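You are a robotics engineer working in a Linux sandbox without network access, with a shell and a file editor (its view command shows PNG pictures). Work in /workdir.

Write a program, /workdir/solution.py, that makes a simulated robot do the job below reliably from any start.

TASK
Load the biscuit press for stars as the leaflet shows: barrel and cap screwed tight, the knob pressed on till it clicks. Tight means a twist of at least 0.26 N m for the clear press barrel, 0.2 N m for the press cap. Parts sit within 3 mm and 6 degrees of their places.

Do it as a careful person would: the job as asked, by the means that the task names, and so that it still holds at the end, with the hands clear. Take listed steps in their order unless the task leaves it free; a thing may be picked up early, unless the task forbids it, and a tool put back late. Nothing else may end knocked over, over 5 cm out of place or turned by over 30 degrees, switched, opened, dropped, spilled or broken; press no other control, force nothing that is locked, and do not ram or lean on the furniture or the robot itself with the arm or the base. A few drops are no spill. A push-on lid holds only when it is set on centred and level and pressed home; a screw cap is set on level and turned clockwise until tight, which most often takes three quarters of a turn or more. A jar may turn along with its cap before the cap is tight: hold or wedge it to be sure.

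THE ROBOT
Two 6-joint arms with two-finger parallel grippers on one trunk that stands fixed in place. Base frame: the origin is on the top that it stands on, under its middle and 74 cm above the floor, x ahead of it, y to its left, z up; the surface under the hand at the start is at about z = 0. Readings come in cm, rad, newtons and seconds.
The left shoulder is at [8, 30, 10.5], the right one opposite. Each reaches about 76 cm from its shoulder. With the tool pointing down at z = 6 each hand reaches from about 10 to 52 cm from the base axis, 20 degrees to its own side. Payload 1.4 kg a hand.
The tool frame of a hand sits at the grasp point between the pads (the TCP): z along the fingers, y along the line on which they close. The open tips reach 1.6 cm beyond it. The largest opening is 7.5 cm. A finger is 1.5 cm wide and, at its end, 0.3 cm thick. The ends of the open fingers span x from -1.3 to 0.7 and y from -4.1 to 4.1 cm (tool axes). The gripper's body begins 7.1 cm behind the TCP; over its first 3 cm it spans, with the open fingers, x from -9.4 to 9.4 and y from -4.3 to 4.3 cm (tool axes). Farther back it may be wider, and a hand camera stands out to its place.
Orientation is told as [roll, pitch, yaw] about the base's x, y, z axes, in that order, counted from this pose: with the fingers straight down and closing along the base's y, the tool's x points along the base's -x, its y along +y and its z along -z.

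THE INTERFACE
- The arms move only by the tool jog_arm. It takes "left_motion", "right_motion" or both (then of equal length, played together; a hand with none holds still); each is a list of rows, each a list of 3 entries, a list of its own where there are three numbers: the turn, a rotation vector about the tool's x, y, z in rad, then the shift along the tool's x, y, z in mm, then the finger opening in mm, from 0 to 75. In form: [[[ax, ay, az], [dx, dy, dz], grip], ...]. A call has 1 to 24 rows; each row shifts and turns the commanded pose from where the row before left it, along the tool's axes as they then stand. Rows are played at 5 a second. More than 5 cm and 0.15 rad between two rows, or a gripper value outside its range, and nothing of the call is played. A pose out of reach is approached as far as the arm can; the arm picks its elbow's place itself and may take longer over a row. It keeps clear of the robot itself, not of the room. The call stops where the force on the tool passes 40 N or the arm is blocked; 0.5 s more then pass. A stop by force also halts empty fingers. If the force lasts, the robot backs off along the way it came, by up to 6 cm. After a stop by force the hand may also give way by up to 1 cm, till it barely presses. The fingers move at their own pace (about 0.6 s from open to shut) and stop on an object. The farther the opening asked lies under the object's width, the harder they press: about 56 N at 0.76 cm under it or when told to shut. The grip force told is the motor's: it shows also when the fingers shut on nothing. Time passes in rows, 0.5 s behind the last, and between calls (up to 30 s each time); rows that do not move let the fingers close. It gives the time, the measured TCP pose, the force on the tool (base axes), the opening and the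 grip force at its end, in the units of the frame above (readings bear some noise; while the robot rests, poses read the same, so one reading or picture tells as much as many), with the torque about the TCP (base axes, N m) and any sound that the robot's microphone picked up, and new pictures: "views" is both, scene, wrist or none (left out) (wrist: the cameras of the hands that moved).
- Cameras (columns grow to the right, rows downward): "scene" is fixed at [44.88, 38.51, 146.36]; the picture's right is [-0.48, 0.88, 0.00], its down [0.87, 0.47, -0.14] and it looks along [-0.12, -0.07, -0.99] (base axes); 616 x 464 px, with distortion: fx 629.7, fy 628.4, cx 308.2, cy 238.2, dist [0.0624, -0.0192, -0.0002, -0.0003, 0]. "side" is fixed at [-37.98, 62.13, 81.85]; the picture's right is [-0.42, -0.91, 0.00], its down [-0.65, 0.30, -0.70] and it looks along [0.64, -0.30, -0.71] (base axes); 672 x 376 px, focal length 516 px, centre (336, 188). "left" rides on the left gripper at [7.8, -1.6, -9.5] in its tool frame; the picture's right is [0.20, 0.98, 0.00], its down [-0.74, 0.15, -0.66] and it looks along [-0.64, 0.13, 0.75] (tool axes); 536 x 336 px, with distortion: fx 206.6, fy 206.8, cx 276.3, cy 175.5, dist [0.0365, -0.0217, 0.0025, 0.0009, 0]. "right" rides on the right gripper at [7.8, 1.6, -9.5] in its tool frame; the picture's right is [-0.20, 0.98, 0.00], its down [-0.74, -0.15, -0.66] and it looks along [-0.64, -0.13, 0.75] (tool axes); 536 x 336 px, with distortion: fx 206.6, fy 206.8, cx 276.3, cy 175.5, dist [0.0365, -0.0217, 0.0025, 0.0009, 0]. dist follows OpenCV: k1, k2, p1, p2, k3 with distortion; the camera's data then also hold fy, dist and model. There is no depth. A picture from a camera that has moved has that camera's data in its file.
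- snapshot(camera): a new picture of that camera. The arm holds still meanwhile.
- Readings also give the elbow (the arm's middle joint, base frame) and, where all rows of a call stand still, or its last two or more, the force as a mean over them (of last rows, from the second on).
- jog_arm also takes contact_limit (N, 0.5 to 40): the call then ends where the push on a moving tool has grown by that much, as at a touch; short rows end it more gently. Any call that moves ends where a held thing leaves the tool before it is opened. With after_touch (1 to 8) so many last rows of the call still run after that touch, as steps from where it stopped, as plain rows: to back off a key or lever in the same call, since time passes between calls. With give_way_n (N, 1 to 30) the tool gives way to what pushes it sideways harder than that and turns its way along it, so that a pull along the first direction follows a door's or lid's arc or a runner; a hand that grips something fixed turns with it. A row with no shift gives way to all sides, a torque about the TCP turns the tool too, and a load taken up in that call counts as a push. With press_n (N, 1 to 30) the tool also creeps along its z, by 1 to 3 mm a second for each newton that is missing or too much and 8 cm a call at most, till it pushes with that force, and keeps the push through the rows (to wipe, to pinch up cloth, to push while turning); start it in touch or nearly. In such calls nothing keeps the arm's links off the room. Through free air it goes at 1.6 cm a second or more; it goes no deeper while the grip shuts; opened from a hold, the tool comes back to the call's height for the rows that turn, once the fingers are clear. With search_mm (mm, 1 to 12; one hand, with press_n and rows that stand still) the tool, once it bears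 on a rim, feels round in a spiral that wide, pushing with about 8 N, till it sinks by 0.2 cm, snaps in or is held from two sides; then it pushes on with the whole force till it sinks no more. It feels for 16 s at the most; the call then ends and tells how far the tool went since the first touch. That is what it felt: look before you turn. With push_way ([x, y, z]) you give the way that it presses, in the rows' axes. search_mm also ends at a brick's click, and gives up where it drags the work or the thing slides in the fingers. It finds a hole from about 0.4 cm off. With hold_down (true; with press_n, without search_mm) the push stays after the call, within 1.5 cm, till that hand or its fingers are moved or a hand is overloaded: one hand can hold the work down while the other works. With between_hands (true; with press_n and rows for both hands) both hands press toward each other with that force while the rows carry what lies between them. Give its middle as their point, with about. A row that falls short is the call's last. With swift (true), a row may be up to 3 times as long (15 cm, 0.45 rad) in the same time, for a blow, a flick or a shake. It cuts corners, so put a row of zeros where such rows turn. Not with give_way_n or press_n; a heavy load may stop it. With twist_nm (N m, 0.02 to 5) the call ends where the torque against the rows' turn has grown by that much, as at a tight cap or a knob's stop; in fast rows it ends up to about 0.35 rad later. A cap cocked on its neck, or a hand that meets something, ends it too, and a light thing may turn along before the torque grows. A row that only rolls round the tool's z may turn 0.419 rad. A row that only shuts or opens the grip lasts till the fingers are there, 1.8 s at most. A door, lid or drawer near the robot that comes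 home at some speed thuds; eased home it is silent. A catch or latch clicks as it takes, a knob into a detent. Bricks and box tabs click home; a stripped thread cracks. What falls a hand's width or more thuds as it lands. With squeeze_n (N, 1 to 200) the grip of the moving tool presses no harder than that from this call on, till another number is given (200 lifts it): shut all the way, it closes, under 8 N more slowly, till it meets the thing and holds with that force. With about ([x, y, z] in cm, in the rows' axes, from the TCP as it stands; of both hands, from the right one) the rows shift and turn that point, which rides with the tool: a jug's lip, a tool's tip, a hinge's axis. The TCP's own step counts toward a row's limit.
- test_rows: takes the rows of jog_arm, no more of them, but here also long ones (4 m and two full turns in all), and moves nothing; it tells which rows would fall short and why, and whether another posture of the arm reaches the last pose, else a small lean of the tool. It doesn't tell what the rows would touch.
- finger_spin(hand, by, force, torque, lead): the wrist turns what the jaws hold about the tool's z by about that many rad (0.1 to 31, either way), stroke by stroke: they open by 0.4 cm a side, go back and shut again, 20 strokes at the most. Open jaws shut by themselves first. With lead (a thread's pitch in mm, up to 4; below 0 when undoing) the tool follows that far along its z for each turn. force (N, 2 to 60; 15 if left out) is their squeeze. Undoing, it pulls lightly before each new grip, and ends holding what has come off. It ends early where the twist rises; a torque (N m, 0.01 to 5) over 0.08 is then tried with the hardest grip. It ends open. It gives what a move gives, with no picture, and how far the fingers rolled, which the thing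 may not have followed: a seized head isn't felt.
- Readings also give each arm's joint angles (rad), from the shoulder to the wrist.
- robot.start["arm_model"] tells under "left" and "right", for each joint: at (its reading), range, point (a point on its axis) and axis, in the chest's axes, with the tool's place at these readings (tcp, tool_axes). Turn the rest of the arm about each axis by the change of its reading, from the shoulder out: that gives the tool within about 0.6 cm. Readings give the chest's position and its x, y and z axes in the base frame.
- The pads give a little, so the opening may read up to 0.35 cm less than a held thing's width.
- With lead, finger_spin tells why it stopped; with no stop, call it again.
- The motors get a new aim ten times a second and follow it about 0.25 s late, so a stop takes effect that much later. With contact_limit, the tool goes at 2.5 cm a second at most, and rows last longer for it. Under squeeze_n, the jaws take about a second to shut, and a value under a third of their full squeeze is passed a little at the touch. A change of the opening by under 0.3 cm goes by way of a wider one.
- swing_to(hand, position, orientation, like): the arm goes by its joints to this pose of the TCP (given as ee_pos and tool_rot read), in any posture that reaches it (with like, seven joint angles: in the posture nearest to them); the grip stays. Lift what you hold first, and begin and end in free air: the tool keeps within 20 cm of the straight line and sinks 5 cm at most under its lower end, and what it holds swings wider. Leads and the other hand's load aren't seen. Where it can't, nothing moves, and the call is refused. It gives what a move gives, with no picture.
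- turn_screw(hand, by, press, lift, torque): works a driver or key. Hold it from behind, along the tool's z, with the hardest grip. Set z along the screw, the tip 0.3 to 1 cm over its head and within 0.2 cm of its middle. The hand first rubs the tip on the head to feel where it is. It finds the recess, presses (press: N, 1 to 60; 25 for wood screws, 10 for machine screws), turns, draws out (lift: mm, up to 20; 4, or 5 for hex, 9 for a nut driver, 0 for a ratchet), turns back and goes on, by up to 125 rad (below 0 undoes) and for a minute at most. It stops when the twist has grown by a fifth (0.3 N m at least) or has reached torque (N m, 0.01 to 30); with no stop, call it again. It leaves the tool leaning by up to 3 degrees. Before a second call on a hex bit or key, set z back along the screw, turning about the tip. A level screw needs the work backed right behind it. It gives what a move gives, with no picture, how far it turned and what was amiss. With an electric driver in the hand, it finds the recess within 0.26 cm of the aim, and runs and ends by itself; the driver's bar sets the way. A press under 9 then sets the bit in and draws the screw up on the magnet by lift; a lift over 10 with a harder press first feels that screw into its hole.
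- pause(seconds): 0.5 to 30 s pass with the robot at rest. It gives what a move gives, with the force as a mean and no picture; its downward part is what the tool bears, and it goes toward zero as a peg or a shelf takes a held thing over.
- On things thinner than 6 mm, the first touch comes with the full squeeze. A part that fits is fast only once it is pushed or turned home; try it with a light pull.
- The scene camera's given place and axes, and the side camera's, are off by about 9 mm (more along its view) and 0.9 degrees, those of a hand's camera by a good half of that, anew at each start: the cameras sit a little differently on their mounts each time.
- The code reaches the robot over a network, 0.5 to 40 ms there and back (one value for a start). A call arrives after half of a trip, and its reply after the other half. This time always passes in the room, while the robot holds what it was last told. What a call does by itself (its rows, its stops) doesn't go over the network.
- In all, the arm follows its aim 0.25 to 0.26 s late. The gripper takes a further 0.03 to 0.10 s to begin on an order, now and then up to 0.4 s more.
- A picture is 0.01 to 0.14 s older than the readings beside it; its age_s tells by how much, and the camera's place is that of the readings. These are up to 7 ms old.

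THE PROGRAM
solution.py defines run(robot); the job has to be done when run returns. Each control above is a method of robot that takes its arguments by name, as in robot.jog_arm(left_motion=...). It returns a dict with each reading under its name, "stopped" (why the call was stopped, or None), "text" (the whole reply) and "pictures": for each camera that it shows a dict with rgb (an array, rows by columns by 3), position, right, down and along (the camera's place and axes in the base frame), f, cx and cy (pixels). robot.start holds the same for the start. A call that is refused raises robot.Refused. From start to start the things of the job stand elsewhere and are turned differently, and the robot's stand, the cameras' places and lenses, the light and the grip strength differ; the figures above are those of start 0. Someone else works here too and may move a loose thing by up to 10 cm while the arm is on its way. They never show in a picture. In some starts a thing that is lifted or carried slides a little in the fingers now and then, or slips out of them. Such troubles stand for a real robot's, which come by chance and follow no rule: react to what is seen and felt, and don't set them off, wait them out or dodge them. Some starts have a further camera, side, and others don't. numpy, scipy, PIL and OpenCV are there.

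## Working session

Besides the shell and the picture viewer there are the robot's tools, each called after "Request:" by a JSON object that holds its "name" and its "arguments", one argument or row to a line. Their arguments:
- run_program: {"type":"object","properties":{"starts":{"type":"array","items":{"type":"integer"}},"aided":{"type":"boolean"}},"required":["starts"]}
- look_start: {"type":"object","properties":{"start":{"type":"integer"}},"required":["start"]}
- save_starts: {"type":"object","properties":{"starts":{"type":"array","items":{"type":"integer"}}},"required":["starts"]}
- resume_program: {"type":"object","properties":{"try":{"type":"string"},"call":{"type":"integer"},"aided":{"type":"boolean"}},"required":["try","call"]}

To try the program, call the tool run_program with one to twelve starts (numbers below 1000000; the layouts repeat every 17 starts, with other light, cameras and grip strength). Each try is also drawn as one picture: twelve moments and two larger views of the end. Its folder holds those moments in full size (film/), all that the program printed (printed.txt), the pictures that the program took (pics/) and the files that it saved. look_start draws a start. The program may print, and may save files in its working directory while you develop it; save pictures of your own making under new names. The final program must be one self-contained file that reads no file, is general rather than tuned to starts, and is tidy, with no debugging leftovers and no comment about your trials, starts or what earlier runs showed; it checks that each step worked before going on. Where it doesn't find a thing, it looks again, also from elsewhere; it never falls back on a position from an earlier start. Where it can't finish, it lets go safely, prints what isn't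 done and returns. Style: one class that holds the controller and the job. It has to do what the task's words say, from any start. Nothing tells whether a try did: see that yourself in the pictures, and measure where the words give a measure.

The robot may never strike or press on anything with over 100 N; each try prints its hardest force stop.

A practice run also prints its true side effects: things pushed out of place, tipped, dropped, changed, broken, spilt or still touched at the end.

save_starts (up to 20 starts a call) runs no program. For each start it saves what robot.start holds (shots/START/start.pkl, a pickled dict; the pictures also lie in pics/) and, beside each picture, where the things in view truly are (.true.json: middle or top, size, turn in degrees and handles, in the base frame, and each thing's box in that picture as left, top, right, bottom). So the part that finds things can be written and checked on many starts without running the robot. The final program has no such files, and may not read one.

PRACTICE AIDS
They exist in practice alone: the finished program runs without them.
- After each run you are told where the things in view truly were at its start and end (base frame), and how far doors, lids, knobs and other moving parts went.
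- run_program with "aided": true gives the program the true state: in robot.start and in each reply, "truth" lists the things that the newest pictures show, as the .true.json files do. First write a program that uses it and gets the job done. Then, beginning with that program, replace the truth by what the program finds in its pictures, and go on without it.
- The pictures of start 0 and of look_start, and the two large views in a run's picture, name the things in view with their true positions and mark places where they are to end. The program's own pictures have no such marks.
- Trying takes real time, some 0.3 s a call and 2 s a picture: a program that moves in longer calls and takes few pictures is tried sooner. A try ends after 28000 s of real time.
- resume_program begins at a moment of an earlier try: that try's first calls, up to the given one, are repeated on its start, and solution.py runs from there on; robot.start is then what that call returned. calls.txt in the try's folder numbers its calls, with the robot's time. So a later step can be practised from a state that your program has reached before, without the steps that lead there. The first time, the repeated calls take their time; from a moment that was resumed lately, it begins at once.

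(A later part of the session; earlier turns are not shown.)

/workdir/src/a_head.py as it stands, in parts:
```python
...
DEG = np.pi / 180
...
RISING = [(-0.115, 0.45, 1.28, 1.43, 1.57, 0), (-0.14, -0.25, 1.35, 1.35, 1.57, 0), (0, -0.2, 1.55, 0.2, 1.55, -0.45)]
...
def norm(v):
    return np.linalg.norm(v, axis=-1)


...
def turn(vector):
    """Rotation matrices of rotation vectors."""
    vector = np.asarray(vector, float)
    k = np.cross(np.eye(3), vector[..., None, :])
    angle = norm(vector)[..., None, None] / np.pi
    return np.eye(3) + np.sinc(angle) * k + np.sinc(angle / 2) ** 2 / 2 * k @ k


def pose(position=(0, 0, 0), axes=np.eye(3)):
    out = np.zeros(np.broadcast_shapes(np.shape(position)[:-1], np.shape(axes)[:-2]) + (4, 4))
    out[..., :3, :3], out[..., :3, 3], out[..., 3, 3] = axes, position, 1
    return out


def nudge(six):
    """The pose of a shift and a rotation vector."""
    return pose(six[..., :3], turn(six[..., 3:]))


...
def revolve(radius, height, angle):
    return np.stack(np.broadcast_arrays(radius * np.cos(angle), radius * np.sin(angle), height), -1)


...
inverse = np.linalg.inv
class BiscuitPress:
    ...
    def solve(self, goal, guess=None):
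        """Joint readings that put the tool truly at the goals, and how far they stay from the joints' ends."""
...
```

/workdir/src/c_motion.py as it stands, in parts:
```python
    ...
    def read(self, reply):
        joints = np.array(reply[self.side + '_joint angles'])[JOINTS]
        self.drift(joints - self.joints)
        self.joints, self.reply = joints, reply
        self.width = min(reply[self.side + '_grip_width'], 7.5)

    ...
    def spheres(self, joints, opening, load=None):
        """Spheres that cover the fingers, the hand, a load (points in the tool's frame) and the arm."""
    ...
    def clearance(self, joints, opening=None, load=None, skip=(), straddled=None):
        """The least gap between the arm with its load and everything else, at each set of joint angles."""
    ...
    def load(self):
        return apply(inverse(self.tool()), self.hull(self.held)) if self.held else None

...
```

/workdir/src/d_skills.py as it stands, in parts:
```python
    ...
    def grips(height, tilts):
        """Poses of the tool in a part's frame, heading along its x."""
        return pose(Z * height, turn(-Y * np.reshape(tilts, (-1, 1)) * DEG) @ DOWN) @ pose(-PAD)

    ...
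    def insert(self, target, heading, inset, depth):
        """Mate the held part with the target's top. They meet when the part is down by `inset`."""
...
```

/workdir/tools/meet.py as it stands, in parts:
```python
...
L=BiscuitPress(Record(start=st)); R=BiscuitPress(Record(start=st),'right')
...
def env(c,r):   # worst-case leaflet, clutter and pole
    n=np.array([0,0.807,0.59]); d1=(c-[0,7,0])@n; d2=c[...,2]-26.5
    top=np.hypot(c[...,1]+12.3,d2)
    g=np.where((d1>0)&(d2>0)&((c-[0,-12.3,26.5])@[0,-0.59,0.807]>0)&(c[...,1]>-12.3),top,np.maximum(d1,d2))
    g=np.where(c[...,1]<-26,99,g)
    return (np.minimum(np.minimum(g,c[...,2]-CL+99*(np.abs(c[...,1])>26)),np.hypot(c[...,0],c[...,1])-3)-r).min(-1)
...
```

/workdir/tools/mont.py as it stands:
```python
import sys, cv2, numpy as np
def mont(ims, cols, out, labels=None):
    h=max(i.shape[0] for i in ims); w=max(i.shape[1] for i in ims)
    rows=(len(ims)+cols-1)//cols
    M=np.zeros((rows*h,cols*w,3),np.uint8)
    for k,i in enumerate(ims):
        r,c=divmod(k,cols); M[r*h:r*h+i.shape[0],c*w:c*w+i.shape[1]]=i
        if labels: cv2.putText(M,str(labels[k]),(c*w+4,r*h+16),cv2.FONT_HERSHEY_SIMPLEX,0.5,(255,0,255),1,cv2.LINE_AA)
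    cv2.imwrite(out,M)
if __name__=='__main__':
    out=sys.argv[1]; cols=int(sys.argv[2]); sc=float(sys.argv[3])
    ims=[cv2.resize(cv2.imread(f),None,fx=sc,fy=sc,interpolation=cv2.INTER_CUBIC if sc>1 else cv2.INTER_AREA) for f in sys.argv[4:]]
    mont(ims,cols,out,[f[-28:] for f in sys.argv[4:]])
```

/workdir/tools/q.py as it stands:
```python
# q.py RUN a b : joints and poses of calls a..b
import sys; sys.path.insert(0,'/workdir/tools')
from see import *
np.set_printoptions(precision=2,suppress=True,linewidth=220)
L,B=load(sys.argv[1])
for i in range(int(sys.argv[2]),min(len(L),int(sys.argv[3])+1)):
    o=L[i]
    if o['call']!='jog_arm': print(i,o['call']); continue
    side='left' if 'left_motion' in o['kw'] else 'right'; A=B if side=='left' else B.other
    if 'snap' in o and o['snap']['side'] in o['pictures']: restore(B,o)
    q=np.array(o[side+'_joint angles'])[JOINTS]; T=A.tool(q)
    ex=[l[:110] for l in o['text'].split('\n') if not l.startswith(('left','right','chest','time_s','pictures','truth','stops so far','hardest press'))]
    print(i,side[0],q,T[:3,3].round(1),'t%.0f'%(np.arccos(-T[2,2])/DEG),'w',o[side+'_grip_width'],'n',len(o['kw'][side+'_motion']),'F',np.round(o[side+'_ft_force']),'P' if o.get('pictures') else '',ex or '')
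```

```bash
cd /workdir; cat > /tmp/m2.py <<'E'
import sys; sys.argv=['x','0','0','12']; sys.path.insert(0,'/workdir/tools')
exec(open('/workdir/tools/meet.py').read().split("if __name__")[0])
def show(meet,tw=75,rt=80):
    M=nudge(np.array([*meet[:3],meet[3]*DEG,meet[4]*DEG,0]))
    towards=inverse(M)[:3,:3]@revolve(1,0,tw*DEG)
    grip=pose(axes=turn(Z*np.arctan2(towards[1],towards[0])))@R.grips(2.2,rt)[0]
    qr,rr=R.solve(np.array([M@grip@pose(-s*Z) for s in (0,4,9)]),np.array([1.15,*RISING[-1][1:]]))
    cr,radr=R.spheres(qr,7.5)
    print(meet,'right',qr[0],'room',rr,'env',env(cr,radr),'arm env',env(cr[:,-11:],radr[-11:]))
    spins=np.arange(20,-71,-15)
    for h,t in ((12.3,16),(13.7,18),(13.7,27)):
        g=M@pose(axes=turn(spins[:,None]*DEG*Z))@L.grips(h,t)[0]
        q,room=L.solve(g); cl,radl=L.spheres(q,6)
        print('   ',h,t,'room',room,'hh',(norm(cl[:,:,None]-cr[0][None,None])-radl[:,None]-radr).min((1,2)),'own',L.clearance(q).min(),q[3])
show((30,17.3,21.5,-19,-19))
show((32,17.3,21,-19,-23))
show((32,17.3,20.5,-22,-22))
show((32,17.3,20,-22,-25))
show((33,16,19.5,-22,-25))
show((33,16,19.5,-22,-28))
show((33,16,19.5,-22,-31))
E
python3 /tmp/m2.py
```

```text
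(30, 17.3, 21.5, -19, -19) right [ 1.16  0.17  1.67  0.1   1.59 -0.44] room [1.39 1.29 1.2 ] env [-4.18  5.47  3.1 ] arm env [-4.18  6.68  7.31]
    12.3 16 room [-0.    0.04  0.06  0.06  0.04 -0.   -0.07] hh [3.03 2.73 2.63 2.7  2.67 2.98 3.26] own 4.0 [ 0.21 -0.37  1.36  1.47  1.28 -0.1 ]
    13.7 18 room [-0.04  0.01  0.04  0.04  0.01 -0.05 -0.13] hh [3.34 3.06 2.88 2.97 3.01 3.31 3.65] own 4.0 [ 0.17 -0.38  1.31  1.5   1.25 -0.12]
    13.7 27 room [ 0.09  0.18  0.23  0.23  0.18  0.07 -0.08] hh [3.39 3.11 2.89 2.97 3.02 3.31 3.62] own 4.0 [ 0.13 -0.54  1.5   1.31  1.21 -0.1 ]
(32, 17.3, 21, -19, -23) right [ 1.13  0.19  1.7   0.02  1.57 -0.51] room [1.36 1.25 1.14] env [-4.23  5.01  2.55] arm env [-4.23  5.96  6.7 ]
    12.3 16 room [0.12 0.17 0.19 0.19 0.17 0.13 0.06] hh [3.03 2.73 2.63 2.7  2.67 2.98 3.25] own 4.0 [ 0.21 -0.43  1.47  1.34  1.3  -0.1 ]
    13.7 18 room [0.1  0.14 0.17 0.17 0.14 0.09 0.01] hh [3.35 3.06 2.88 2.98 3.01 3.31 3.64] own 4.0 [ 0.18 -0.44  1.43  1.37  1.28 -0.11]
    13.7 27 room [0.22 0.31 0.36 0.36 0.31 0.21 0.06] hh [3.39 3.11 2.89 2.97 3.02 3.31 3.62] own 4.0 [ 0.14 -0.6   1.62  1.18  1.23 -0.09]
(32, 17.3, 20.5, -22, -22) right [ 1.14  0.22  1.65  0.09  1.61 -0.51] room [1.41 1.3  1.2 ] env [-4.32  5.26  3.03] arm env [-4.32  6.32  7.11]
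    12.3 16 room [0.15 0.19 0.2  0.2  0.18 0.13 0.05] hh [3.04 2.75 2.63 2.71 2.66 2.96 3.23] own 4.0 [ 0.1  -0.43  1.51  1.33  1.18 -0.15]
    13.7 18 room [ 0.12  0.16  0.18  0.18  0.14  0.08 -0.01] hh [3.36 3.08 2.88 2.97 3.   3.3  3.62] own 4.0 [ 0.06 -0.45  1.48  1.36  1.15 -0.17]
    13.7 27 room [0.26 0.33 0.37 0.36 0.3  0.18 0.01] hh [3.4  3.13 2.9  2.97 3.01 3.31 3.59] own 4.0 [ 0.01 -0.6   1.66  1.17  1.08 -0.14]
(32, 17.3, 20, -22, -25) right [ 1.15  0.21  1.7   0.02  1.63 -0.55] room [1.35 1.24 1.14] env [-4.28  4.83  2.52] arm env [-4.28  5.58  6.53]
    12.3 16 room [0.22 0.26 0.28 0.28 0.25 0.21 0.14] hh [3.05 2.75 2.63 2.71 2.66 2.95 3.22] own 4.0 [ 0.12 -0.52  1.62  1.26  1.2  -0.14]
    13.7 18 room [0.19 0.24 0.26 0.25 0.22 0.16 0.07] hh [3.37 3.08 2.88 2.97 3.   3.3  3.61] own 4.0 [ 0.08 -0.54  1.59  1.28  1.17 -0.16]
    13.7 27 room [0.32 0.4  0.44 0.43 0.38 0.26 0.09] hh [3.41 3.13 2.9  2.97 3.01 3.31 3.59] own 4.0 [ 0.02 -0.69  1.76  1.1   1.1  -0.12]
(33, 16, 19.5, -22, -25) right [ 1.11  0.18  1.76 -0.01  1.6  -0.56] room [1.3  1.19 1.09] env [-4.2   3.48  1.18] arm env [-4.2   5.29  6.21]
    12.3 16 room [0.27 0.31 0.34 0.34 0.32 0.28 0.22] hh [3.05 2.75 2.63 2.71 2.66 2.95 3.22] own 4.0 [ 0.2  -0.5   1.64  1.19  1.26 -0.08]
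    13.7 18 room [0.24 0.29 0.32 0.32 0.3  0.25 0.17] hh [3.37 3.08 2.88 2.97 3.   3.3  3.61] own 4.0 [ 0.17 -0.53  1.62  1.21  1.23 -0.09]
    13.7 27 room [0.36 0.45 0.5  0.51 0.47 0.38 0.23] hh [3.41 3.13 2.9  2.97 3.01 3.31 3.59] own 4.0 [ 0.13 -0.67  1.79  1.03  1.2  -0.05]
(33, 16, 19.5, -22, -28) right [ 1.12  0.17  1.79 -0.06  1.61 -0.61] room [1.26 1.15 1.04] env [-4.18  3.35  0.97] arm env [-4.18  4.7   5.49]
    12.3 16 room [0.33 0.37 0.4  0.4  0.38 0.34 0.28] hh [3.05 2.75 2.63 2.71 2.66 2.95 3.22] own 4.0 [ 0.23 -0.57  1.72  1.14  1.3  -0.06]
    13.7 18 room [0.3  0.35 0.38 0.38 0.36 0.31 0.23] hh [3.37 3.09 2.88 2.97 3.   3.29 3.61] own 4.0 [ 0.2  -0.6   1.69  1.16  1.27 -0.07]
    13.7 27 room [0.41 0.5  0.55 0.56 0.53 0.44 0.29] hh [3.41 3.13 2.9  2.97 3.01 3.3  3.59] own 4.0 [ 0.16 -0.75  1.86  0.97  1.23 -0.04]
(33, 16, 19.5, -22, -31) right [ 1.13  0.16  1.83 -0.11  1.63 -0.65] room [1.22 1.11 1.  ] env [-4.16  3.23  0.76] arm env [-4.16  4.05  4.76]
    12.3 16 room [0.38 0.42 0.45 0.46 0.44 0.41 0.35] hh [3.05 2.75 2.63 2.71 2.66 2.95 3.22] own 4.0 [ 0.27 -0.65  1.79  1.08  1.34 -0.04]
    13.7 18 room [0.35 0.4  0.43 0.44 0.42 0.37 0.3 ] hh [3.37 3.09 2.88 2.97 3.   3.29 3.6 ] own 4.0 [ 0.23 -0.67  1.77  1.1   1.31 -0.05]
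    13.7 27 room [0.45 0.55 0.6  0.62 0.58 0.5  0.36] hh [3.41 3.13 2.9  2.97 3.   3.3  3.58] own 4.0 [ 0.2  -0.82  1.93  0.92  1.28 -0.02]
```

```bash
cd /workdir; python3 tools/q.py runs/024_start3 16 24; python3 - <<'E'
import sys; sys.path.insert(0,'/workdir/tools')
from mont import mont
import cv2,glob
ims=[cv2.imread(f'/workdir/shots/{s}/pics/000_{c}.png') for s in (3,7,10) for c in ('scene','side')]
ims=[cv2.resize(i,(616,400)) for i in ims if i is not None]
mont(ims,2,'/workdir/out/m.png',list(range(len(ims))))
E
```

```text
16 l [ 1.57 -0.5   2.05  1.48  1.61 -1.27] [10.9 14.9 16.2] t7 w 7.48 n 10 F [ 1. -1.  1.] P 
17 r [-0.12  0.45  1.27  1.43  1.58  0.  ] [ 39.8 -34.   12.6] t0 w 7.5 n 4 F [ 1. -0.  0.] P 
18 r [-0.13  0.1   1.32  1.39  1.57 -0.  ] [ 37.3 -34.2  22.3] t19 w 7.5 n 8 F [-0.  0. -1.] P ['stopped in row 5 (right hand): the force on the tool passed its limit at 40 N (the readings are from after the']
19 snapshot
20 l [ 1.57 -0.5   2.05  1.48  1.61 -1.27] [10.9 14.9 16.2] t7 w 7.48 n 1 F [ 0.  0. -1.]  
21 l [ 1.63 -0.55  1.97  1.51  1.67 -1.21] [12.8 15.5 19. ] t12 w 7.48 n 4 F [-1. -0. -0.] P 
```

View /workdir/out/m.png

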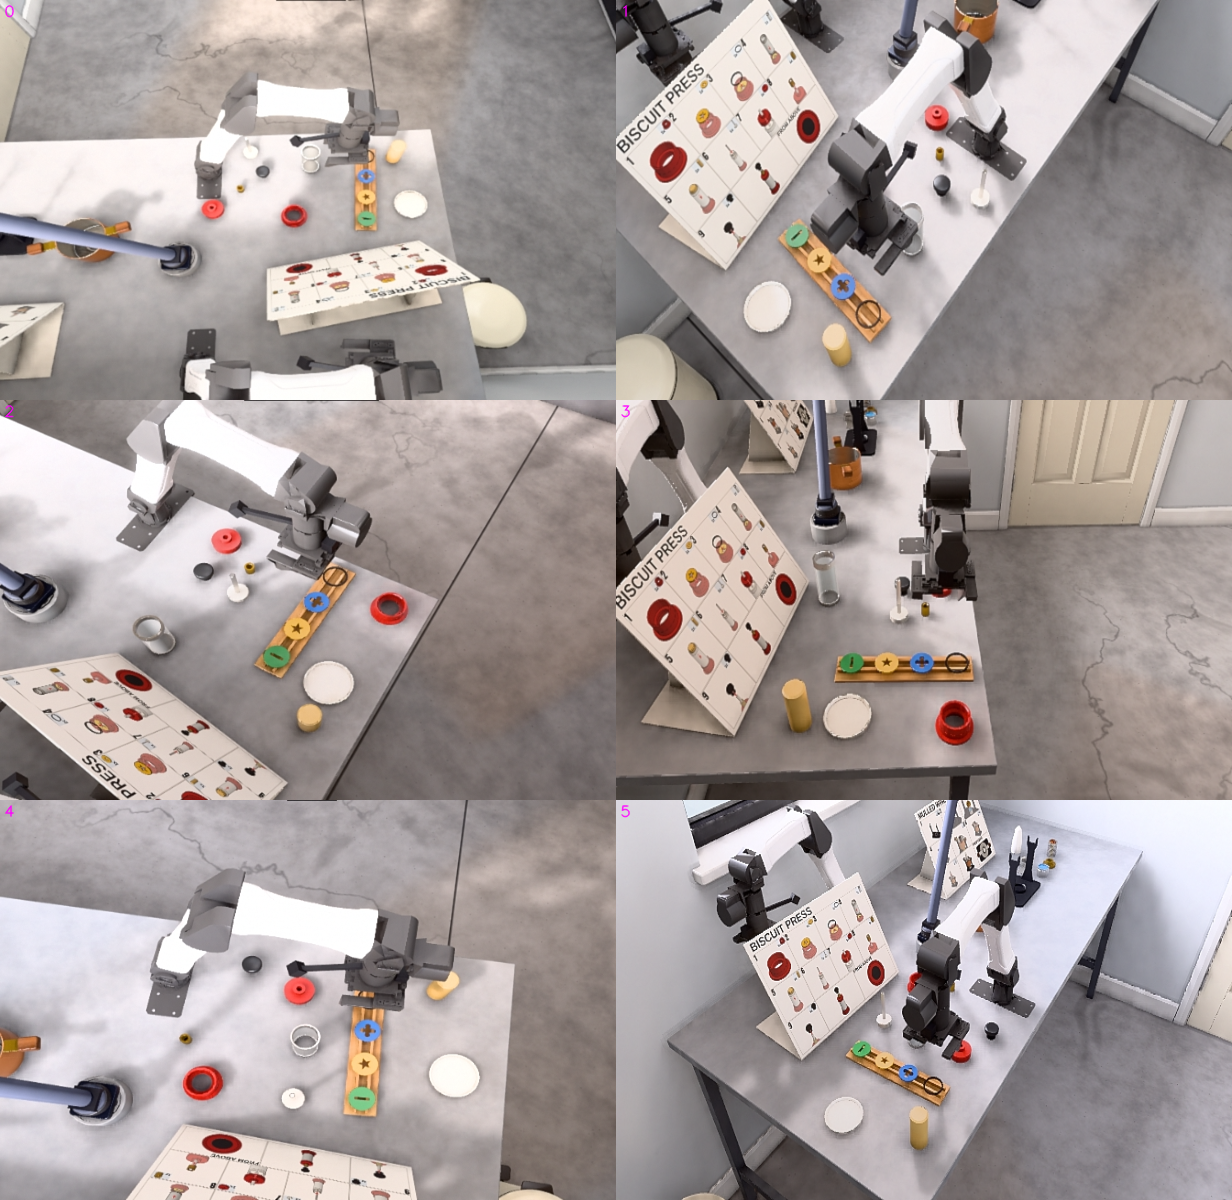

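```bash
cd /workdir; python3 - <<'E'
import sys; sys.path.insert(0,'/workdir/tools')
from mont import mont
import cv2,glob,pickle,numpy as np
ims=[];lab=[]
for s in (9,10,12,13,14,16,20,22,23,24,34,35,36,51,68,1000,1001,1002,54321,54322,99999,777777):
    st=pickle.load(open(f'shots/{s}/start.pkl','rb'))
    for cam in ('side','scene'):
        c=st['pictures'].get(cam)
        if not c: continue
        R=np.array([c['right'],c['down'],c['along']]); p=R@(np.array([38,-38,33])-c['position']); u=p[:2]/p[2]*c['f']+[c['cx'],c['cy']]
        h,w=c['rgb'].shape[:2]
        if p[2]>0 and 20<u[0]<w-20 and 15<u[1]<h-15:
            im=cv2.copyMakeBorder(c['rgb'][...,::-1],100,100,100,100,0); x,y=np.int32(u)+100
            im=cv2.resize(im[y-60:y+60,x-80:x+80],None,fx=2.5,fy=2.5,interpolation=cv2.INTER_CUBIC); cv2.circle(im,(200,150),3,(0,0,255),-1)
            ims.append(im); lab.append(f'{s}{cam}'); print(s,cam,np.round(c['position']),u.round())
mont(ims,4,'out/m.png',lab)
E
```

```text
9 side [135.  51.  85.] [81. 94.]
10 side [113.  71.  93.] [141.  60.]
12 side [116.  79.  94.] [123.  55.]
13 side [112. -26. 112.] [ 49. 265.]
14 side [134.  55.  94.] [78. 78.]
16 side [128.  92. 131.] [197.  69.]
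22 side [173. 116. 150.] [196. 107.]
23 side [120.  85.  80.] [143.  67.]
24 side [151.  40.  81.] [97. 99.]
36 side [128.  81.  77.] [156.  69.]
51 side [105. -17. 114.] [ 23. 302.]
1001 side [-64.  43.  90.] [558.  55.]
1002 side [125.  65.  92.] [116.  59.]
54321 side [ 89.  94. 100.] [198.  28.]
54322 side [-57. 116. 107.] [490.  84.]
777777 side [135.  45.  83.] [ 76. 105.]
```

View /workdir/out/m.png

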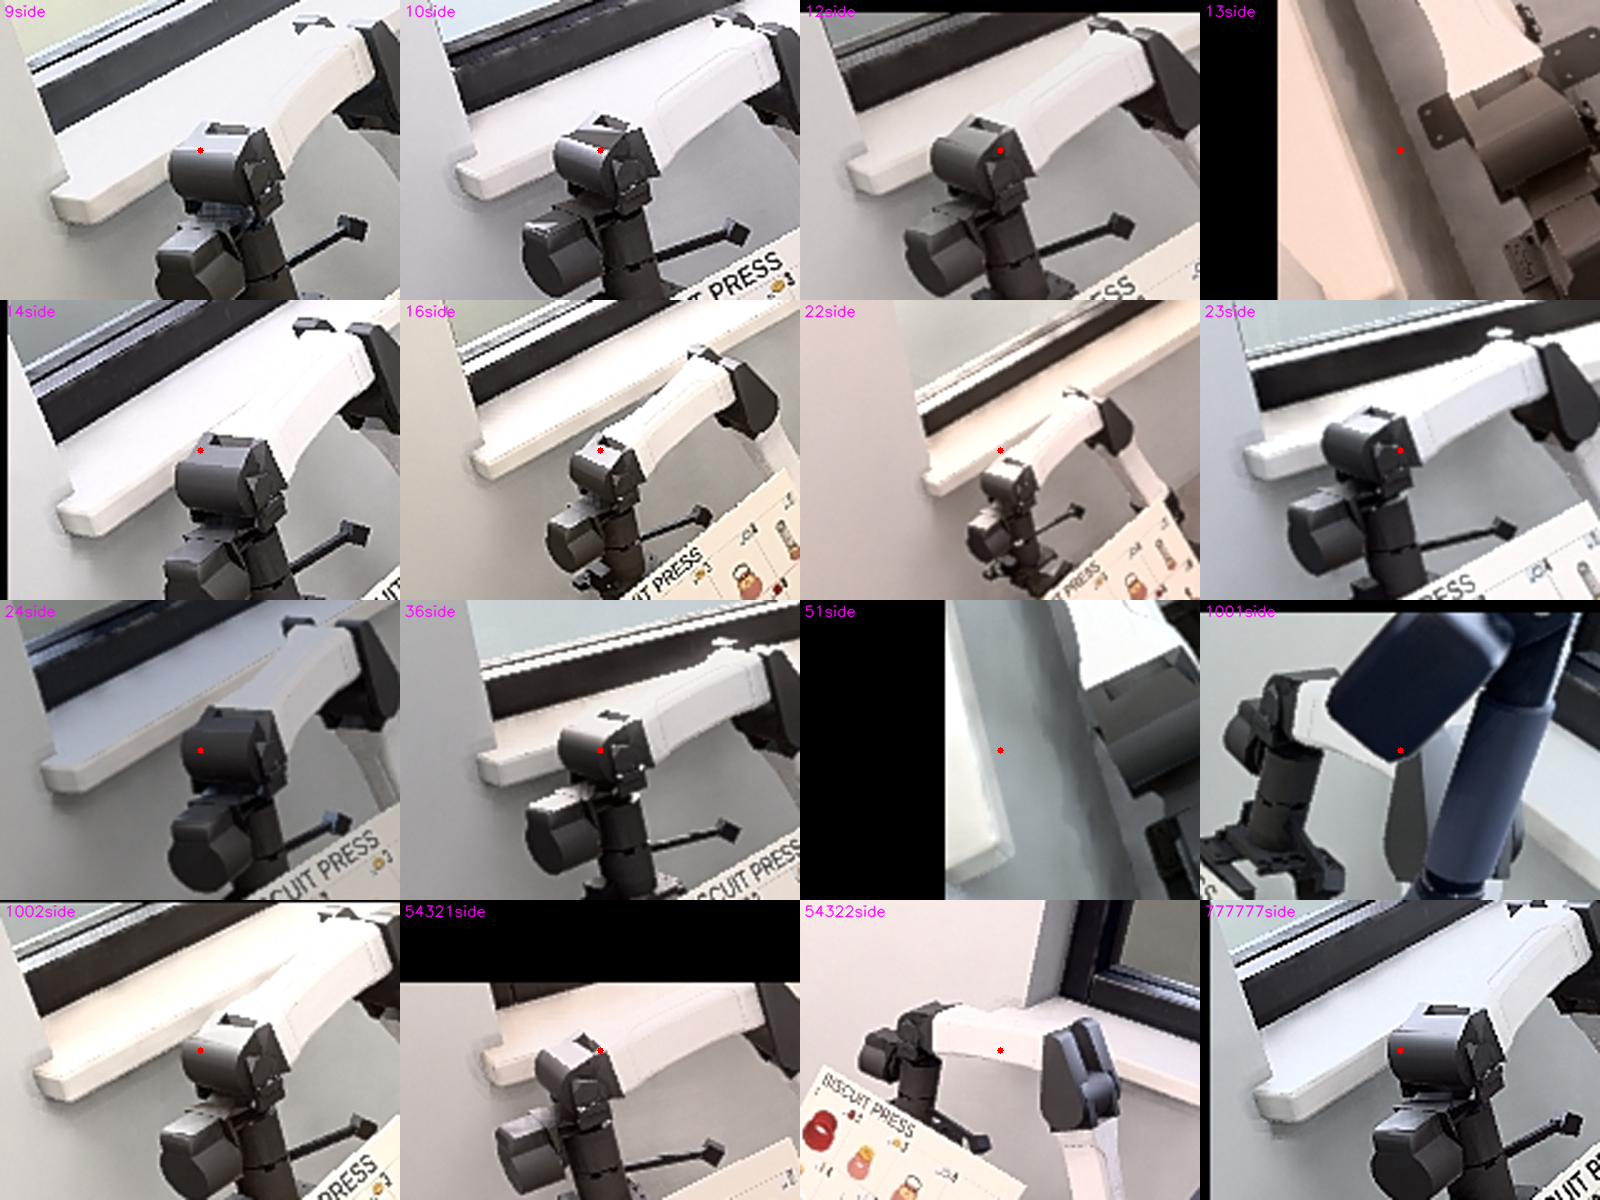

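```bash
cd /workdir; python3 - <<'E'
import pickle,numpy as np
obs={9:(88,205),10:(80,178),12:(75,175),14:(93,215),16:(90,168),23:(70,160),24:(78,175),36:(97,170),51:(203,246),1002:(60,185),777777:(65,203)}
A=np.zeros((3,3));b=np.zeros(3);rays=[]
for s,(x,y) in obs.items():
    c=pickle.load(open(f'shots/{s}/start.pkl','rb'))['pictures']['side']
    R=np.array([c['right'],c['down'],c['along']]); p=R@(np.array([38,-38,33])-c['position']); u=np.int32(p[:2]/p[2]*c['f']+[c['cx'],c['cy']])+[(x-200)/2.5,(y-150)/2.5]
    d=R.T@np.r_[(u-[c['cx'],c['cy']])/c['f'],1]; d/=np.linalg.norm(d); M=np.eye(3)-np.outer(d,d); A+=M; b+=M@c['position']; rays.append((M,c['position']))
p=np.linalg.solve(A,b); print(p,[round(float(np.linalg.norm(M@(p-o))),1) for M,o in rays])
E
python3 tools/see.py runs/024_start3 1 2 17,18 0,0,536,336 raw; grep -n "stopped in row" -A1 runs/024_start3/printed.txt | head; python3 - <<'E'
import pickle
L=pickle.load(open('/workdir/runs/024_start3/log.pkl','rb')); print(L[18]['text'][:1500])
E
```

```text
[ 51.27397195 -40.18689473  34.92478501] [1.6, 0.7, 0.2, 1.9, 2.4, 0.6, 1.5, 1.5, 3.9, 1.4, 1.2]
time_s: 62.8
left_ee_pos: [10.91, 14.88, 16.19]
left_tool_rot: [0.117, 0.004, -2.834]
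left_ft_force: [0.1, -0.3, -0.6]
left_wrist_torque: [0.02, -0.01, 0.04]
left_grip_width: 7.48
left_grasp_force: 0.0
left_joint angles: [1.567, -0.497, 0.0, 2.054, 1.475, 1.609, -1.271]
left_elbow: [6.17, 40.54, 33.56]
right_ee_pos: [37.28, -34.22, 22.23]
right_tool_rot: [-0.005, -0.33, -0.128]
right_ft_force: [-0.5, 0.1, -0.6]
right_wrist_torque: [-0.01, -0.02, -0.01]
right_grip_width: 7.5
right_grasp_force: 0.0
right_joint angles: [-0.133, 0.099, 0.0, 1.319, 1.393, 1.574, -0.003]
right_elbow: [10.72, -30.5, 36.74]
right joints allow a turn about the tool's z of: [2.094, -2.094]
chest position: [-0.01, -0.0, 10.5]
chest axes: [[1.0, 0.0, 0.0], [0.0, 1.0, 0.0], [0.0, 0.0, 1.0]]
stops so far: 1, the hardest at 40 N
stopped in row 5 (right hand): the force on the tool passed its limit at 40 N (the readings are from after the stop); the commanded pose is now the measured one
```

View /workdir/out/m.png

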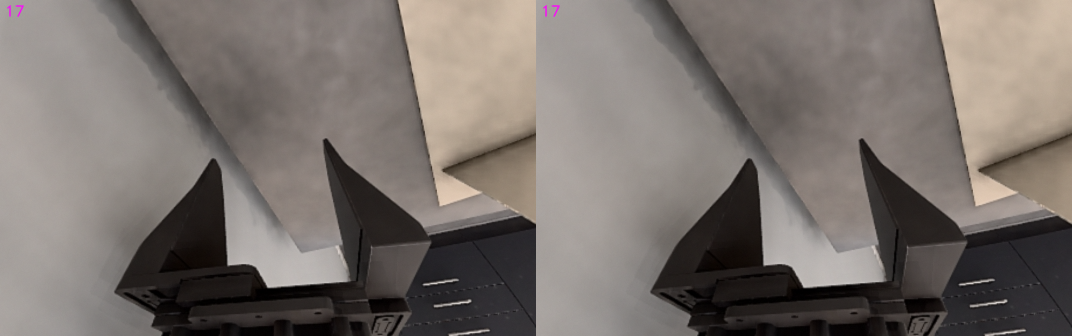

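```bash
cd /workdir; python3 - <<'E'
import pickle,glob,collections
seen=set()
for f in sorted(glob.glob('runs/024_*/log.pkl')):
    L=pickle.load(open(f,'rb')); n=0;bad=0
    for i,o in enumerate(L):
        if o['call']=='test_rows':
            n+=1
            if 'every row' not in o['text']:
                bad+=1
                if len(seen)<6: seen.add(1+len(seen)); print(f[5:15],i,o['text'][:500], [k for k in o if k not in('text','call','kw')])
    print(f,n,bad)
E
grep -n -E "FAILED|NOT SEEN|JUMP" runs/024_start{1,2,4,5,8}/dev.txt | grep -v "not tight" | cut -c1-220 | head -60
```

```text
024_start1 230 left hand would fall short: row 1, 2, 3, 4, 5, 6, 7 (row 1: joint 3 at its end (1 is at the shoulder); short by 12.7 cm and 0.297 rad; another posture of the arm reaches the last pose) ['stopped', 'left hand would fall short', 'truth', 'pictures']
runs/024_start1/log.pkl 63 1
runs/024_start2/log.pkl 39 0
runs/024_start3/log.pkl 0 0
runs/024_start4/log.pkl 58 0
runs/024_start5/log.pkl 38 0
runs/024_start8/log.pkl 35 0
runs/024_start1/dev.txt:18:[42] JUMP ring 0.00 0.52 F=[-4 1 -1] w=4.84 | star [50.1 19.6 4.7] t1 d[0.34 -0.07 0.01] t0.3 ev0.73 | foot [22.3 10.4 1.6] t0 d[0.18 -0.22 -0.00] t0.0
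runs/024_start1/dev.txt:28:[78] FAILED the ring does not lie flat in the foot F=[1 -0 0] w=6.43 | foot [22.3 10.4 1.6] t0 d[0.19 -0.21 -0.01] t0.0 ev0.75
runs/024_start1/dev.txt:51:[196] NOT SEEN dough {'dough': (0.15237042397432504)} F=[-3 2 1] w=6.48 ['the left upper arm leant on something, up to 17 N'] | foot [28.4 18.5 1.6] t0 d[0.23 -0.10 -0.00] t0.0
runs/024_start1/dev.txt:52:[197] FAILED the dough has been moved F=[-3 2 1] w=6.48 ['the left upper arm leant on something, up to 17 N'] | foot [28.4 18.5 1.6] t0 d[0.23 -0.10 -0.00] t0.0
runs/024_start1/dev.txt:53:[199] JUMP dough 0.48 0.84 F=[2 -1 0] w=7.49 ['the left upper arm leant on something, up to 28 N'] | foot [28.4 18.5 1.6] t0 d[0.23 -0.10 -0.00] t0.0
runs/024_start1/dev.txt:60:[226] NOT SEEN dough {'dough': (0.0)} F=[-1 1 -1] w=6.5 ['hardest press of base, trunk or arm so far: 52 N'] | foot [28.5 18.5 1.6] t0 d[0.14 -0.16 -0.01] t0.0
runs/024_start1/dev.txt:61:[227] NOT SEEN dough {'dough': (0.06308933172207865)} F=[-1 1 -1] w=6.5 ['hardest press of base, trunk or arm so far: 52 N'] | foot [28.5 18.5 1.6] t0 d[0.14 -0.16 -0.01] t0.0
runs/024_start1/dev.txt:62:[227] FAILED the dough is not where it was F=[-1 1 -1] w=6.5 ['hardest press of base, trunk or arm so far: 52 N'] | foot [28.5 18.5 1.6] t0 d[0.14 -0.16 -0.01] t0.0
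runs/024_start1/dev.txt:65:[232] FAILED the arm was held up (out of reach) F=[1 -0 2] w=7.49 ['hardest press of base, trunk or arm so far: 52 N'] | foot [28.5 18.5 1.6] t0 d[0.14 -0.16 -0.01] t0.0
runs/024_start1/dev.txt:67:[237] FAILED the arm was held up (stopped in row 12 (left hand): the arm was blocked; the commanded pose is now the measured one) F=[-0 0 -1] w=7.49 ['hardest press of base, trunk or arm so far
runs/024_start1/dev.txt:80:[291] FAILED the plunger slipped out of the fingers F=[1 0 2] w=0.0 ['hardest press of base, trunk or arm so far: 52 N', 'stopped in row 3 (left hand): the held thing left the tool; the command
runs/024_start1/dev.txt:89:[319] NOT SEEN plunger {'cap': (0.7594369659680795), 'sleeve': (0.7388548817818898), 'ribbon disc': (0.6641643854435408), 'clover disc': (0.4642089724597493), 'barrel': (0.44212495876186314), '
runs/024_start1/dev.txt:92:[335] NOT SEEN plunger {'cap': (0.7372969745680712), 'clover disc': (0.6056602749541191), 'barrel': (0.5039573001264132), 'ribbon disc': (0.36002052782461164), 'plunger': (0.14891800706987127)}
runs/024_start1/dev.txt:152:[582] FAILED the foot slipped out of the fingers F=[-0 0 -0] w=2.2 ['hardest press of base, trunk or arm so far: 52 N'] | foot [27.2 19.9 1.7] t1 d[0.28 -0.17 -0.10] t0.0 ev0.59
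runs/024_start2/dev.txt:25:[70] FAILED the ring does not lie flat in the foot F=[0 0 -0] w=6.44 | foot [34.9 27.2 1.6] t0 d[0.08 -0.10 -0.04] t0.0 ev0.67
runs/024_start2/dev.txt:59:[221] NOT SEEN plunger {'ribbon disc': (0.703910615305092), 'clover disc': (0.5699615224869241), 'plunger': (0.23660037425433963)} F=[-0 0 -1] w=0.89 | plun [32.3 16.8 19.6] t7 d[-0.60 0.23 1.3
runs/024_start8/dev.txt:59:[226] NOT SEEN cap {'sleeve': (0.7909312758474114), 'clover disc': (0.6580710875738169), 'cap': (0.0)} F=[0 -0 1] w=7.5 | foot [20.5 12.8 1.6] t0 d[-0.07 -0.10 0.01] t0.0
runs/024_start8/dev.txt:60:[227] NOT SEEN cap {'sleeve': (0.7989944280169382), 'clover disc': (0.6404602381936085), 'cap': (0.0)} F=[0 -0 1] w=7.5 | foot [20.5 12.8 1.6] t0 d[-0.07 -0.10 0.01] t0.0
runs/024_start8/dev.txt:61:[227] FAILED the cap is not where it was F=[0 -0 1] w=7.5 | foot [20.5 12.8 1.6] t0 d[-0.07 -0.10 0.01] t0.0
```

```bash
cd /workdir; python3 - <<'E'
import pickle,glob,collections
L=pickle.load(open('runs/024_start1/log.pkl','rb')); print(L[230]['left hand would fall short'])
E
sed -n '76,98p;148,156p' runs/024_start1/dev.txt | sed "s/\['hardest press of base, trunk or arm so far: 52 N'\]//" | cut -c1-240; sed -n '19,32p;56,66p' runs/024_start2/dev.txt | cut -c1-240;  sed -n '17,34p' runs/024_start1/dev.txt | cut -c1-240
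```

```text
row 1, 2, 3, 4, 5, 6, 7 (row 1: joint 3 at its end (1 is at the shoulder); short by 12.7 cm and 0.297 rad; another posture of the arm reaches the last pose)
[279] down 1.22 F=[-0 -1 -0] w=3.68  | doug [28.5 18.5 16.6] t1 d[0.02 -0.01 0.13] t0.1 ev0.59 | foot [28.5 18.5 1.6] t0 d[0.09 -0.06 -0.02] t0.0
[280] in F=[0 -1 -1] w=3.68  | doug [28.5 18.5 11.5] t1 d[0.01 -0.02 0.05] t0.2 ev0.63 | foot [28.5 18.5 1.6] t0 d[0.10 -0.07 -0.02] t0.0 ev0.62
[282] left F=[-1 -0 -0] w=5.27  | doug [28.4 18.6 6.5] t0 d[0.16 -0.15 -0.02] t0.0 | foot [28.5 18.5 1.6] t0 d[0.06 -0.05 -0.02] t0.0
== plunger after call 282 t=465.6
[291] FAILED the plunger slipped out of the fingers F=[1 0 2] w=0.0 ['hardest press of base, trunk or arm so far: 52 N', 'stopped in row 3 (left hand): the held thing left the tool; the commanded pose is now the measured one'] | foot [28.5 
[293] find foot 0.00  [28.5, 18.5, 1.6]
[297] find foot 0.54 [28.62 18.41  1.59] [28.5, 18.5, 1.6]
[297] find plunger 0.30 [19.37 -5.45  1.39] [24.7, 30.7, 5.0]
[301] find plunger 0.19 [21.85 -6.61  1.38] [24.7, 30.7, 5.0]
[305] find plunger 0.37 [24.92 30.65  4.94] [24.7, 30.7, 5.0]
[309] find plunger 0.43 [24.91 30.6   4.94] [24.7, 30.7, 5.0]
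[316] picked F=[-1 0 -1] w=0.88  | plun [24.4 30.8 7.2] t1 d[0.24 -0.16 0.11] t1.0 ev0.34 | foot [28.5 18.5 1.6] t0 d[0.21 -0.13 -0.02] t0.0
[318] aside F=[-1 0 -2] w=0.88  | plun [31.5 17.5 20.6] t0 d[0.15 -0.10 0.19] t0.5 ev0.32 | foot [28.5 18.5 1.6] t0 d[0.14 -0.15 -0.02] t0.0
[319] NOT SEEN plunger {'cap': (0.7594369659680795), 'sleeve': (0.7388548817818898), 'ribbon disc': (0.6641643854435408), 'clover disc': (0.4642089724597493), 'barrel': (0.44212495876186314), 'plunger': (0.2134365395485779)} F=[-1 -0 -1] w=
[332] lined F=[1 -0 0] w=0.88  | plun [28.7 18.5 18.8] t8 d[0.01 -0.12 -0.18] t1.4 ev0.17 | foot [28.5 18.5 1.6] t0 d[0.13 -0.12 -0.01] t0.0
[334] down 0.42 F=[-0 2 4] w=0.88  | plun [28.6 18.5 18.2] t10 d[0.01 -0.05 -0.22] t1.4 ev0.21 | foot [28.5 18.5 1.6] t0 d[0.14 -0.12 -0.01] t0.0
[335] NOT SEEN plunger {'cap': (0.7372969745680712), 'clover disc': (0.6056602749541191), 'barrel': (0.5039573001264132), 'ribbon disc': (0.36002052782461164), 'plunger': (0.14891800706987127)} F=[-0 0 -1] w=0.88  | plun [28.7 18.4 19.5] t9
[342] lined F=[-0 1 -1] w=0.88  | plun [28.4 18.6 18.5] t2 d[0.10 -0.12 0.39] t1.0 ev0.24 | foot [28.5 18.5 1.6] t0 d[0.13 -0.11 -0.00] t0.0
[344] down 1.03 F=[0 -0 0] w=0.88  | plun [28.4 18.6 17.0] t0 d[0.11 -0.16 0.38] t0.4 ev0.22 | foot [28.5 18.5 1.6] t0 d[0.13 -0.11 -0.00] t0.0
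[345] in F=[0 0 2] w=0.88  | plun [28.4 18.5 16.0] t1 d[0.10 -0.07 0.31] t0.2 ev0.45 | foot [28.5 18.5 1.6] t0 d[0.13 -0.11 0.00] t0.0
[347] left F=[0 -0 -0] w=2.47  | plun [28.5 18.5 15.9] t0 d[0.17 -0.11 0.13] t0.3 ev0.37 | foot [28.5 18.5 1.6] t0 d[0.13 -0.10 0.00] t0.0
== cap after call 347 t=570.5
[354] picked F=[-0 -0 -2] w=5.81  | cap [33.5 8.9 3.7] t0 d[0.20 -0.21 -0.00] t0.1 ev0.68 | foot [28.5 18.5 1.6] t0 d[0.15 -0.12 -0.00] t0.0
== cap_on after call 567 t=933.7
[569] turned 1.9 F=[-0 1 10] w=5.84 
[578] turned 1.3 F=[1 -2 13] w=5.84 
== cap_screwed after call 579 t=955.4
[582] FAILED the foot slipped out of the fingers F=[-0 0 -0] w=2.2  | foot [27.2 19.9 1.7] t1 d[0.28 -0.17 -0.10] t0.0 ev0.59
[584] find foot 0.21 [30.   23.2   3.63] [27.2, 19.9, 1.6]
[588] find foot 0.53 [27.39 19.79  1.59] [27.2, 19.9, 1.6]
== cap_on after call 593 t=983.3
[595] turned 1.9 F=[-1 0 9] w=5.84 
[45] left F=[0 0 -0] w=6.44 | star [35.0 27.2 1.8] t0 d[0.12 -0.15 -0.01] t0.4 ev0.88 | foot [34.9 27.2 1.6] t0 d[0.12 -0.12 -0.03] t0.0 ev0.72
== ring after call 45 t=99.1
[58] picked F=[-1 -1 -0] w=4.86 | ring [50.9 35.0 4.6] t3 d[0.25 -0.32 0.09] t2.0 ev0.87 | foot [34.9 27.2 1.6] t0 d[0.09 -0.12 -0.04] t0.0 ev0.79
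[60] aside F=[1 1 1] w=4.86 | ring [37.6 27.3 5.4] t0 d[0.01 -0.10 0.16] t1.0 ev0.92 | foot [34.9 27.2 1.6] t0 d[0.08 -0.08 -0.04] t0.0 ev0.71
[67] lined F=[0 -0 0] w=4.86 | ring [35.0 27.3 4.0] t1 d[0.03 -0.17 0.07] t1.0 ev0.87 | foot [34.9 27.2 1.6] t0 d[0.08 -0.11 -0.04] t0.0 ev0.70
[70] left F=[0 0 -0] w=6.44 | ring [35.0 27.3 2.9] t16 d[0.12 -0.12 -0.46] t1.8 ev0.65 | foot [34.9 27.2 1.6] t0 d[0.08 -0.10 -0.04] t0.0 ev0.67
[70] FAILED the ring does not lie flat in the foot F=[0 0 -0] w=6.44 | foot [34.9 27.2 1.6] t0 d[0.08 -0.10 -0.04] t0.0 ev0.67
[72] find foot 0.64 [35.05 27.13  1.6 ] [34.9, 27.2, 1.6]
[72] find ring 0.60 [35.1  27.21  2.88] [35.0, 27.3, 2.9]
== barrel after call 79 t=141.2
[87] picked F=[-1 -2 -1] w=5.06 | barr [31.6 16.3 7.8] t1 d[0.17 -0.11 -0.18] t0.7 ev0.47 | foot [34.7 27.2 1.6] t0 d[0.32 -0.08 -0.06] t0.0 ev0.73
[89] aside F=[-0 -0 0] w=5.02 | barr [37.6 27.1 11.2] t1 d[0.27 -0.11 -0.19] t0.5 ev0.41 | foot [34.7 27.2 1.6] t0 d[0.23 -0.12 -0.06] t0.0 ev0.74
[96] lined F=[0 0 -1] w=5.02 | barr [34.6 27.2 9.0] t1 d[0.29 -0.14 -0.20] t0.9 ev0.50 | foot [34.7 27.2 1.6] t0 d[0.24 -0.13 -0.06] t0.0 ev0.65
[98] down 0.34 F=[1 -1 6] w=5.02 | barr [34.6 27.2 8.5] t1 d[0.37 -0.15 -0.20] t0.2 ev0.44 | foot [34.6 27.3 1.6] t1 d[0.33 -0.22 -0.06] t0.0 ev0.71
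== plunger after call 212 t=356.4
[219] picked F=[1 0 -1] w=0.89 | plun [16.2 17.6 5.5] t0 d[-0.55 -0.01 1.49] t7.2 ev0.36 | foot [29.2 18.4 1.6] t0 d[0.15 -0.10 -0.00] t0.0 ev0.63
[221] aside F=[-0 0 -1] w=0.89 | plun [32.3 16.8 19.6] t7 d[-0.60 0.23 1.32] t0.4 ev0.24 | foot [29.2 18.4 1.6] t0 d[0.15 -0.10 -0.00] t0.0
[221] NOT SEEN plunger {'ribbon disc': (0.703910615305092), 'clover disc': (0.5699615224869241), 'plunger': (0.23660037425433963)} F=[-0 0 -1] w=0.89 | plun [32.3 16.8 19.6] t7 d[-0.60 0.23 1.32] t0.4 ev0.24 | foot [29.2 18.4 1.6] t0 d[0.15
[233] lined F=[0 0 -1] w=0.89 | plun [29.1 18.5 18.5] t2 d[0.02 -0.01 0.29] t1.2 ev0.59 | foot [29.2 18.4 1.6] t0 d[0.09 -0.02 -0.00] t0.0
[235] down 1.03 F=[1 0 1] w=0.89 | plun [29.2 18.4 17.0] t1 d[0.04 0.03 0.35] t0.2 ev0.42 | foot [29.2 18.4 1.6] t0 d[0.08 -0.01 -0.00] t0.0
[236] in F=[1 -0 2] w=0.89 | plun [29.1 18.5 16.0] t1 d[0.06 -0.03 0.28] t0.2 ev0.47 | foot [29.2 18.4 1.6] t0 d[0.07 -0.00 -0.00] t0.0
[238] left F=[-1 0 -1] w=2.5 | plun [29.2 18.4 15.9] t0 d[0.09 0.01 0.07] t0.3 ev0.34 | foot [29.2 18.4 1.6] t0 d[0.01 0.02 -0.00] t0.0
== cap after call 238 t=384.4
[247] picked F=[0 -1 -1] w=5.75 | cap [20.4 38.2 3.9] t0 d[0.17 -0.05 0.05] t0.5 ev0.79 | foot [29.2 18.4 1.6] t0 d[0.01 0.02 -0.00] t0.0
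[249] aside F=[-1 0 0] w=5.75 | cap [31.9 17.6 24.8] t1 d[0.02 -0.08 0.03] t0.4 ev0.72 | foot [29.2 18.4 1.6] t0 d[-0.08 0.01 -0.00] t0.0
== star disc after call 35 t=92.9
[42] JUMP ring 0.00 0.52 F=[-4 1 -1] w=4.84 | star [50.1 19.6 4.7] t1 d[0.34 -0.07 0.01] t0.3 ev0.73 | foot [22.3 10.4 1.6] t0 d[0.18 -0.22 -0.00] t0.0
[42] picked F=[-4 1 -1] w=4.84 | star [50.1 19.6 4.7] t1 d[0.42 -0.11 0.07] t0.6 ev0.76 | foot [22.3 10.4 1.6] t0 d[0.18 -0.22 -0.00] t0.0
[44] aside F=[1 -2 0] w=4.84 | star [23.9 8.3 5.6] t0 d[0.28 -0.17 0.05] t0.6 ev0.88 | foot [22.3 10.4 1.6] t0 d[0.22 -0.21 -0.00] t0.0 ev0.73
[57] lined F=[0 -0 -1] w=4.84 | star [22.3 10.3 4.3] t2 d[0.23 -0.18 -0.03] t1.4 ev0.94 | foot [22.3 10.4 1.6] t0 d[0.22 -0.20 -0.00] t0.0 ev0.70
[60] left F=[0 0 0] w=6.42 | star [22.2 10.3 1.8] t0 d[0.27 -0.16 0.04] t0.4 ev0.82 | foot [22.3 10.4 1.6] t0 d[0.20 -0.22 -0.00] t0.0 ev0.74
== ring after call 60 t=118.7
[67] picked F=[0 1 -0] w=4.84 | ring [49.8 34.5 4.8] t3 d[0.32 -0.05 0.22] t3.1 ev0.86 | foot [22.3 10.4 1.6] t0 d[0.18 -0.22 -0.00] t0.0
[69] aside F=[0 -1 -0] w=4.83 | ring [24.1 8.2 6.0] t2 d[0.17 -0.20 0.07] t0.9 ev0.85 | foot [22.3 10.4 1.6] t0 d[0.19 -0.23 -0.00] t0.0 ev0.73
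[75] lined F=[0 -0 1] w=4.83 | ring [22.4 10.2 4.4] t2 d[0.18 -0.14 0.09] t1.6 ev0.84 | foot [22.3 10.4 1.6] t0 d[0.18 -0.22 -0.01] t0.0 ev0.67
[78] left F=[1 -0 0] w=6.43 | ring [22.5 10.3 2.9] t16 d[0.11 -0.19 -0.40] t1.7 ev0.65 | foot [22.3 10.4 1.6] t0 d[0.19 -0.21 -0.01] t0.0 ev0.75
[78] FAILED the ring does not lie flat in the foot F=[1 -0 0] w=6.43 | foot [22.3 10.4 1.6] t0 d[0.19 -0.21 -0.01] t0.0 ev0.75
[80] find foot 0.61 [22.49 10.27  1.6 ] [22.3, 10.4, 1.6]
[80] find ring 0.63 [22.54 10.27  3.08] [22.5, 10.3, 2.9]
== barrel after call 88 t=155.3
[95] picked F=[-1 -0 -2] w=5.05 | barr [21.7 22.5 7.7] t0 d[0.22 -0.21 0.09] t0.2 ev0.40 | foot [22.2 10.3 1.6] t0 d[0.28 -0.16 -0.05] t0.0 ev0.71
[97] aside F=[-0 1 -2] w=5.05 | barr [24.3 8.2 10.9] t1 d[0.25 -0.15 -0.09] t0.8 ev0.44 | foot [22.2 10.3 1.6] t0 d[0.29 -0.16 -0.05] t0.0 ev0.69
[115] lined F=[-0 0 -1] w=5.05 | barr [22.2 10.4 9.0] t1 d[0.23 -0.19 -0.05] t1.6 ev0.52 | foot [22.2 10.3 1.6] t0 d[0.28 -0.14 -0.05] t0.0 ev0.70
```

```bash
cd /workdir; python3 tools/q.py runs/024_start1 283 292 | cut -c1-200; python3 tools/q.py runs/024_start1 578 583| cut -c1-200;  python3 tools/q.py runs/024_start2 213 221| cut -c1-200; python3 tools/see.py runs/024_start1 1.5 3 285,288,291,314,316,318,319,332,334 100,20,440,260
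```

```text
283 test_rows
284 l [ 0.03 -0.55  2.16  1.13  1.75  0.46] [24.7 30.4 13.8] t23 w 3.81 n 9 F [ 1. -1.  2.] P 
285 l [ 0.03 -0.56  2.23  1.07  1.76  0.46] [24.8 30.5 12.2] t23 w 3.81 n 3 F [1. 0. 0.] P 
286 l [ 0.03 -0.56  2.23  1.07  1.76  0.46] [24.7 30.5 12. ] t22 w 3.81 n 1 F [1. 0. 1.]  
287 l [ 0.03 -0.57  2.34  0.98  1.76  0.46] [24.8 30.5  9.5] t23 w 3.81 n 4 F [1. 0. 0.] P 
288 l [ 0.03 -0.57  2.34  0.98  1.76  0.46] [24.8 30.5  9.6] t23 w 3.81 n 1 F [-1.  1. -1.]  
289 l [ 0.03 -0.56  2.34  0.98  1.75  0.46] [24.6 30.5  9.4] t22 w 3.81 n 1 F [-0. -0.  1.]  
290 l [ 0.04 -0.56  2.34  0.98  1.76  0.47] [24.6 30.4  9.4] t22 w 0.9 n 1 F [1. 0. 1.]  
291 l [ 0.04 -0.55  2.23  1.08  1.76  0.46] [24.7 30.4 11.9] t22 w 0.0 n 3 F [1. 0. 2.] P ['stopped in row 3 (left hand): the held thing left the tool; the commanded pose is now the measured one']
292 l [ 0.04 -0.55  2.23  1.08  1.76  0.46] [24.7 30.4 11.9] t22 w 1.59 n 1 F [-0. -0. -0.]  
578 l [ 0.5  -0.27  1.97  1.15  1.74  0.58] [26.9 19.1 14.5] t19 w 5.84 n 10 F [ 1. -2. 13.]  
579 l [ 0.5  -0.27  1.97  1.15  1.74  0.58] [27.  19.1 14.7] t20 w 5.84 n 3 F [ 0. -1.  4.]  
580 snapshot
581 l [ 0.5  -0.27  1.97  1.15  1.74  0.58] [27.  19.1 14.7] t20 w 5.84 n 1 F [-1. -2.  4.]  
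582 l [ 0.5  -0.24  1.85  1.25  1.74  0.57] [26.9 19.1 17. ] t19 w 2.2 n 4 F [-0.  0. -0.] P 
583 l [ 0.5  -0.24  1.85  1.25  1.74  0.57] [26.9 19.2 17. ] t19 w 3.83 n 1 F [-0.  0. -0.]  
213 test_rows
214 l [ 1.01 -0.64  2.21  1.25  1.88  0.78] [15.8 17.8 13.6] t27 w 3.81 n 5 F [1. 1. 1.] P 
215 l [ 1.   -0.64  2.28  1.19  1.88  0.76] [15.9 17.9 11.9] t27 w 3.84 n 3 F [-0. -0.  0.] P 
216 l [ 1.01 -0.64  2.39  1.1   1.88  0.78] [16.  17.7  9.3] t26 w 3.84 n 4 F [ 0. -0.  0.] P 
217 l [ 1.02 -0.64  2.39  1.1   1.88  0.78] [15.9 17.6  9.3] t26 w 3.84 n 1 F [0. 0. 1.]  
218 l [ 1.02 -0.64  2.39  1.1   1.88  0.78] [15.9 17.7  9.2] t26 w 0.9 n 1 F [0. 0. 1.]  
219 l [ 1.01 -0.63  2.29  1.18  1.88  0.77] [15.9 17.6 11.4] t26 w 0.89 n 3 F [ 1.  0. -1.] P 
220 test_rows
221 l [ 0.45 -0.18  1.52  1.25  1.54 -0.08] [31.4 17.2 25.3] t33 w 0.89 n 11 F [-0.  0. -1.] P 
```

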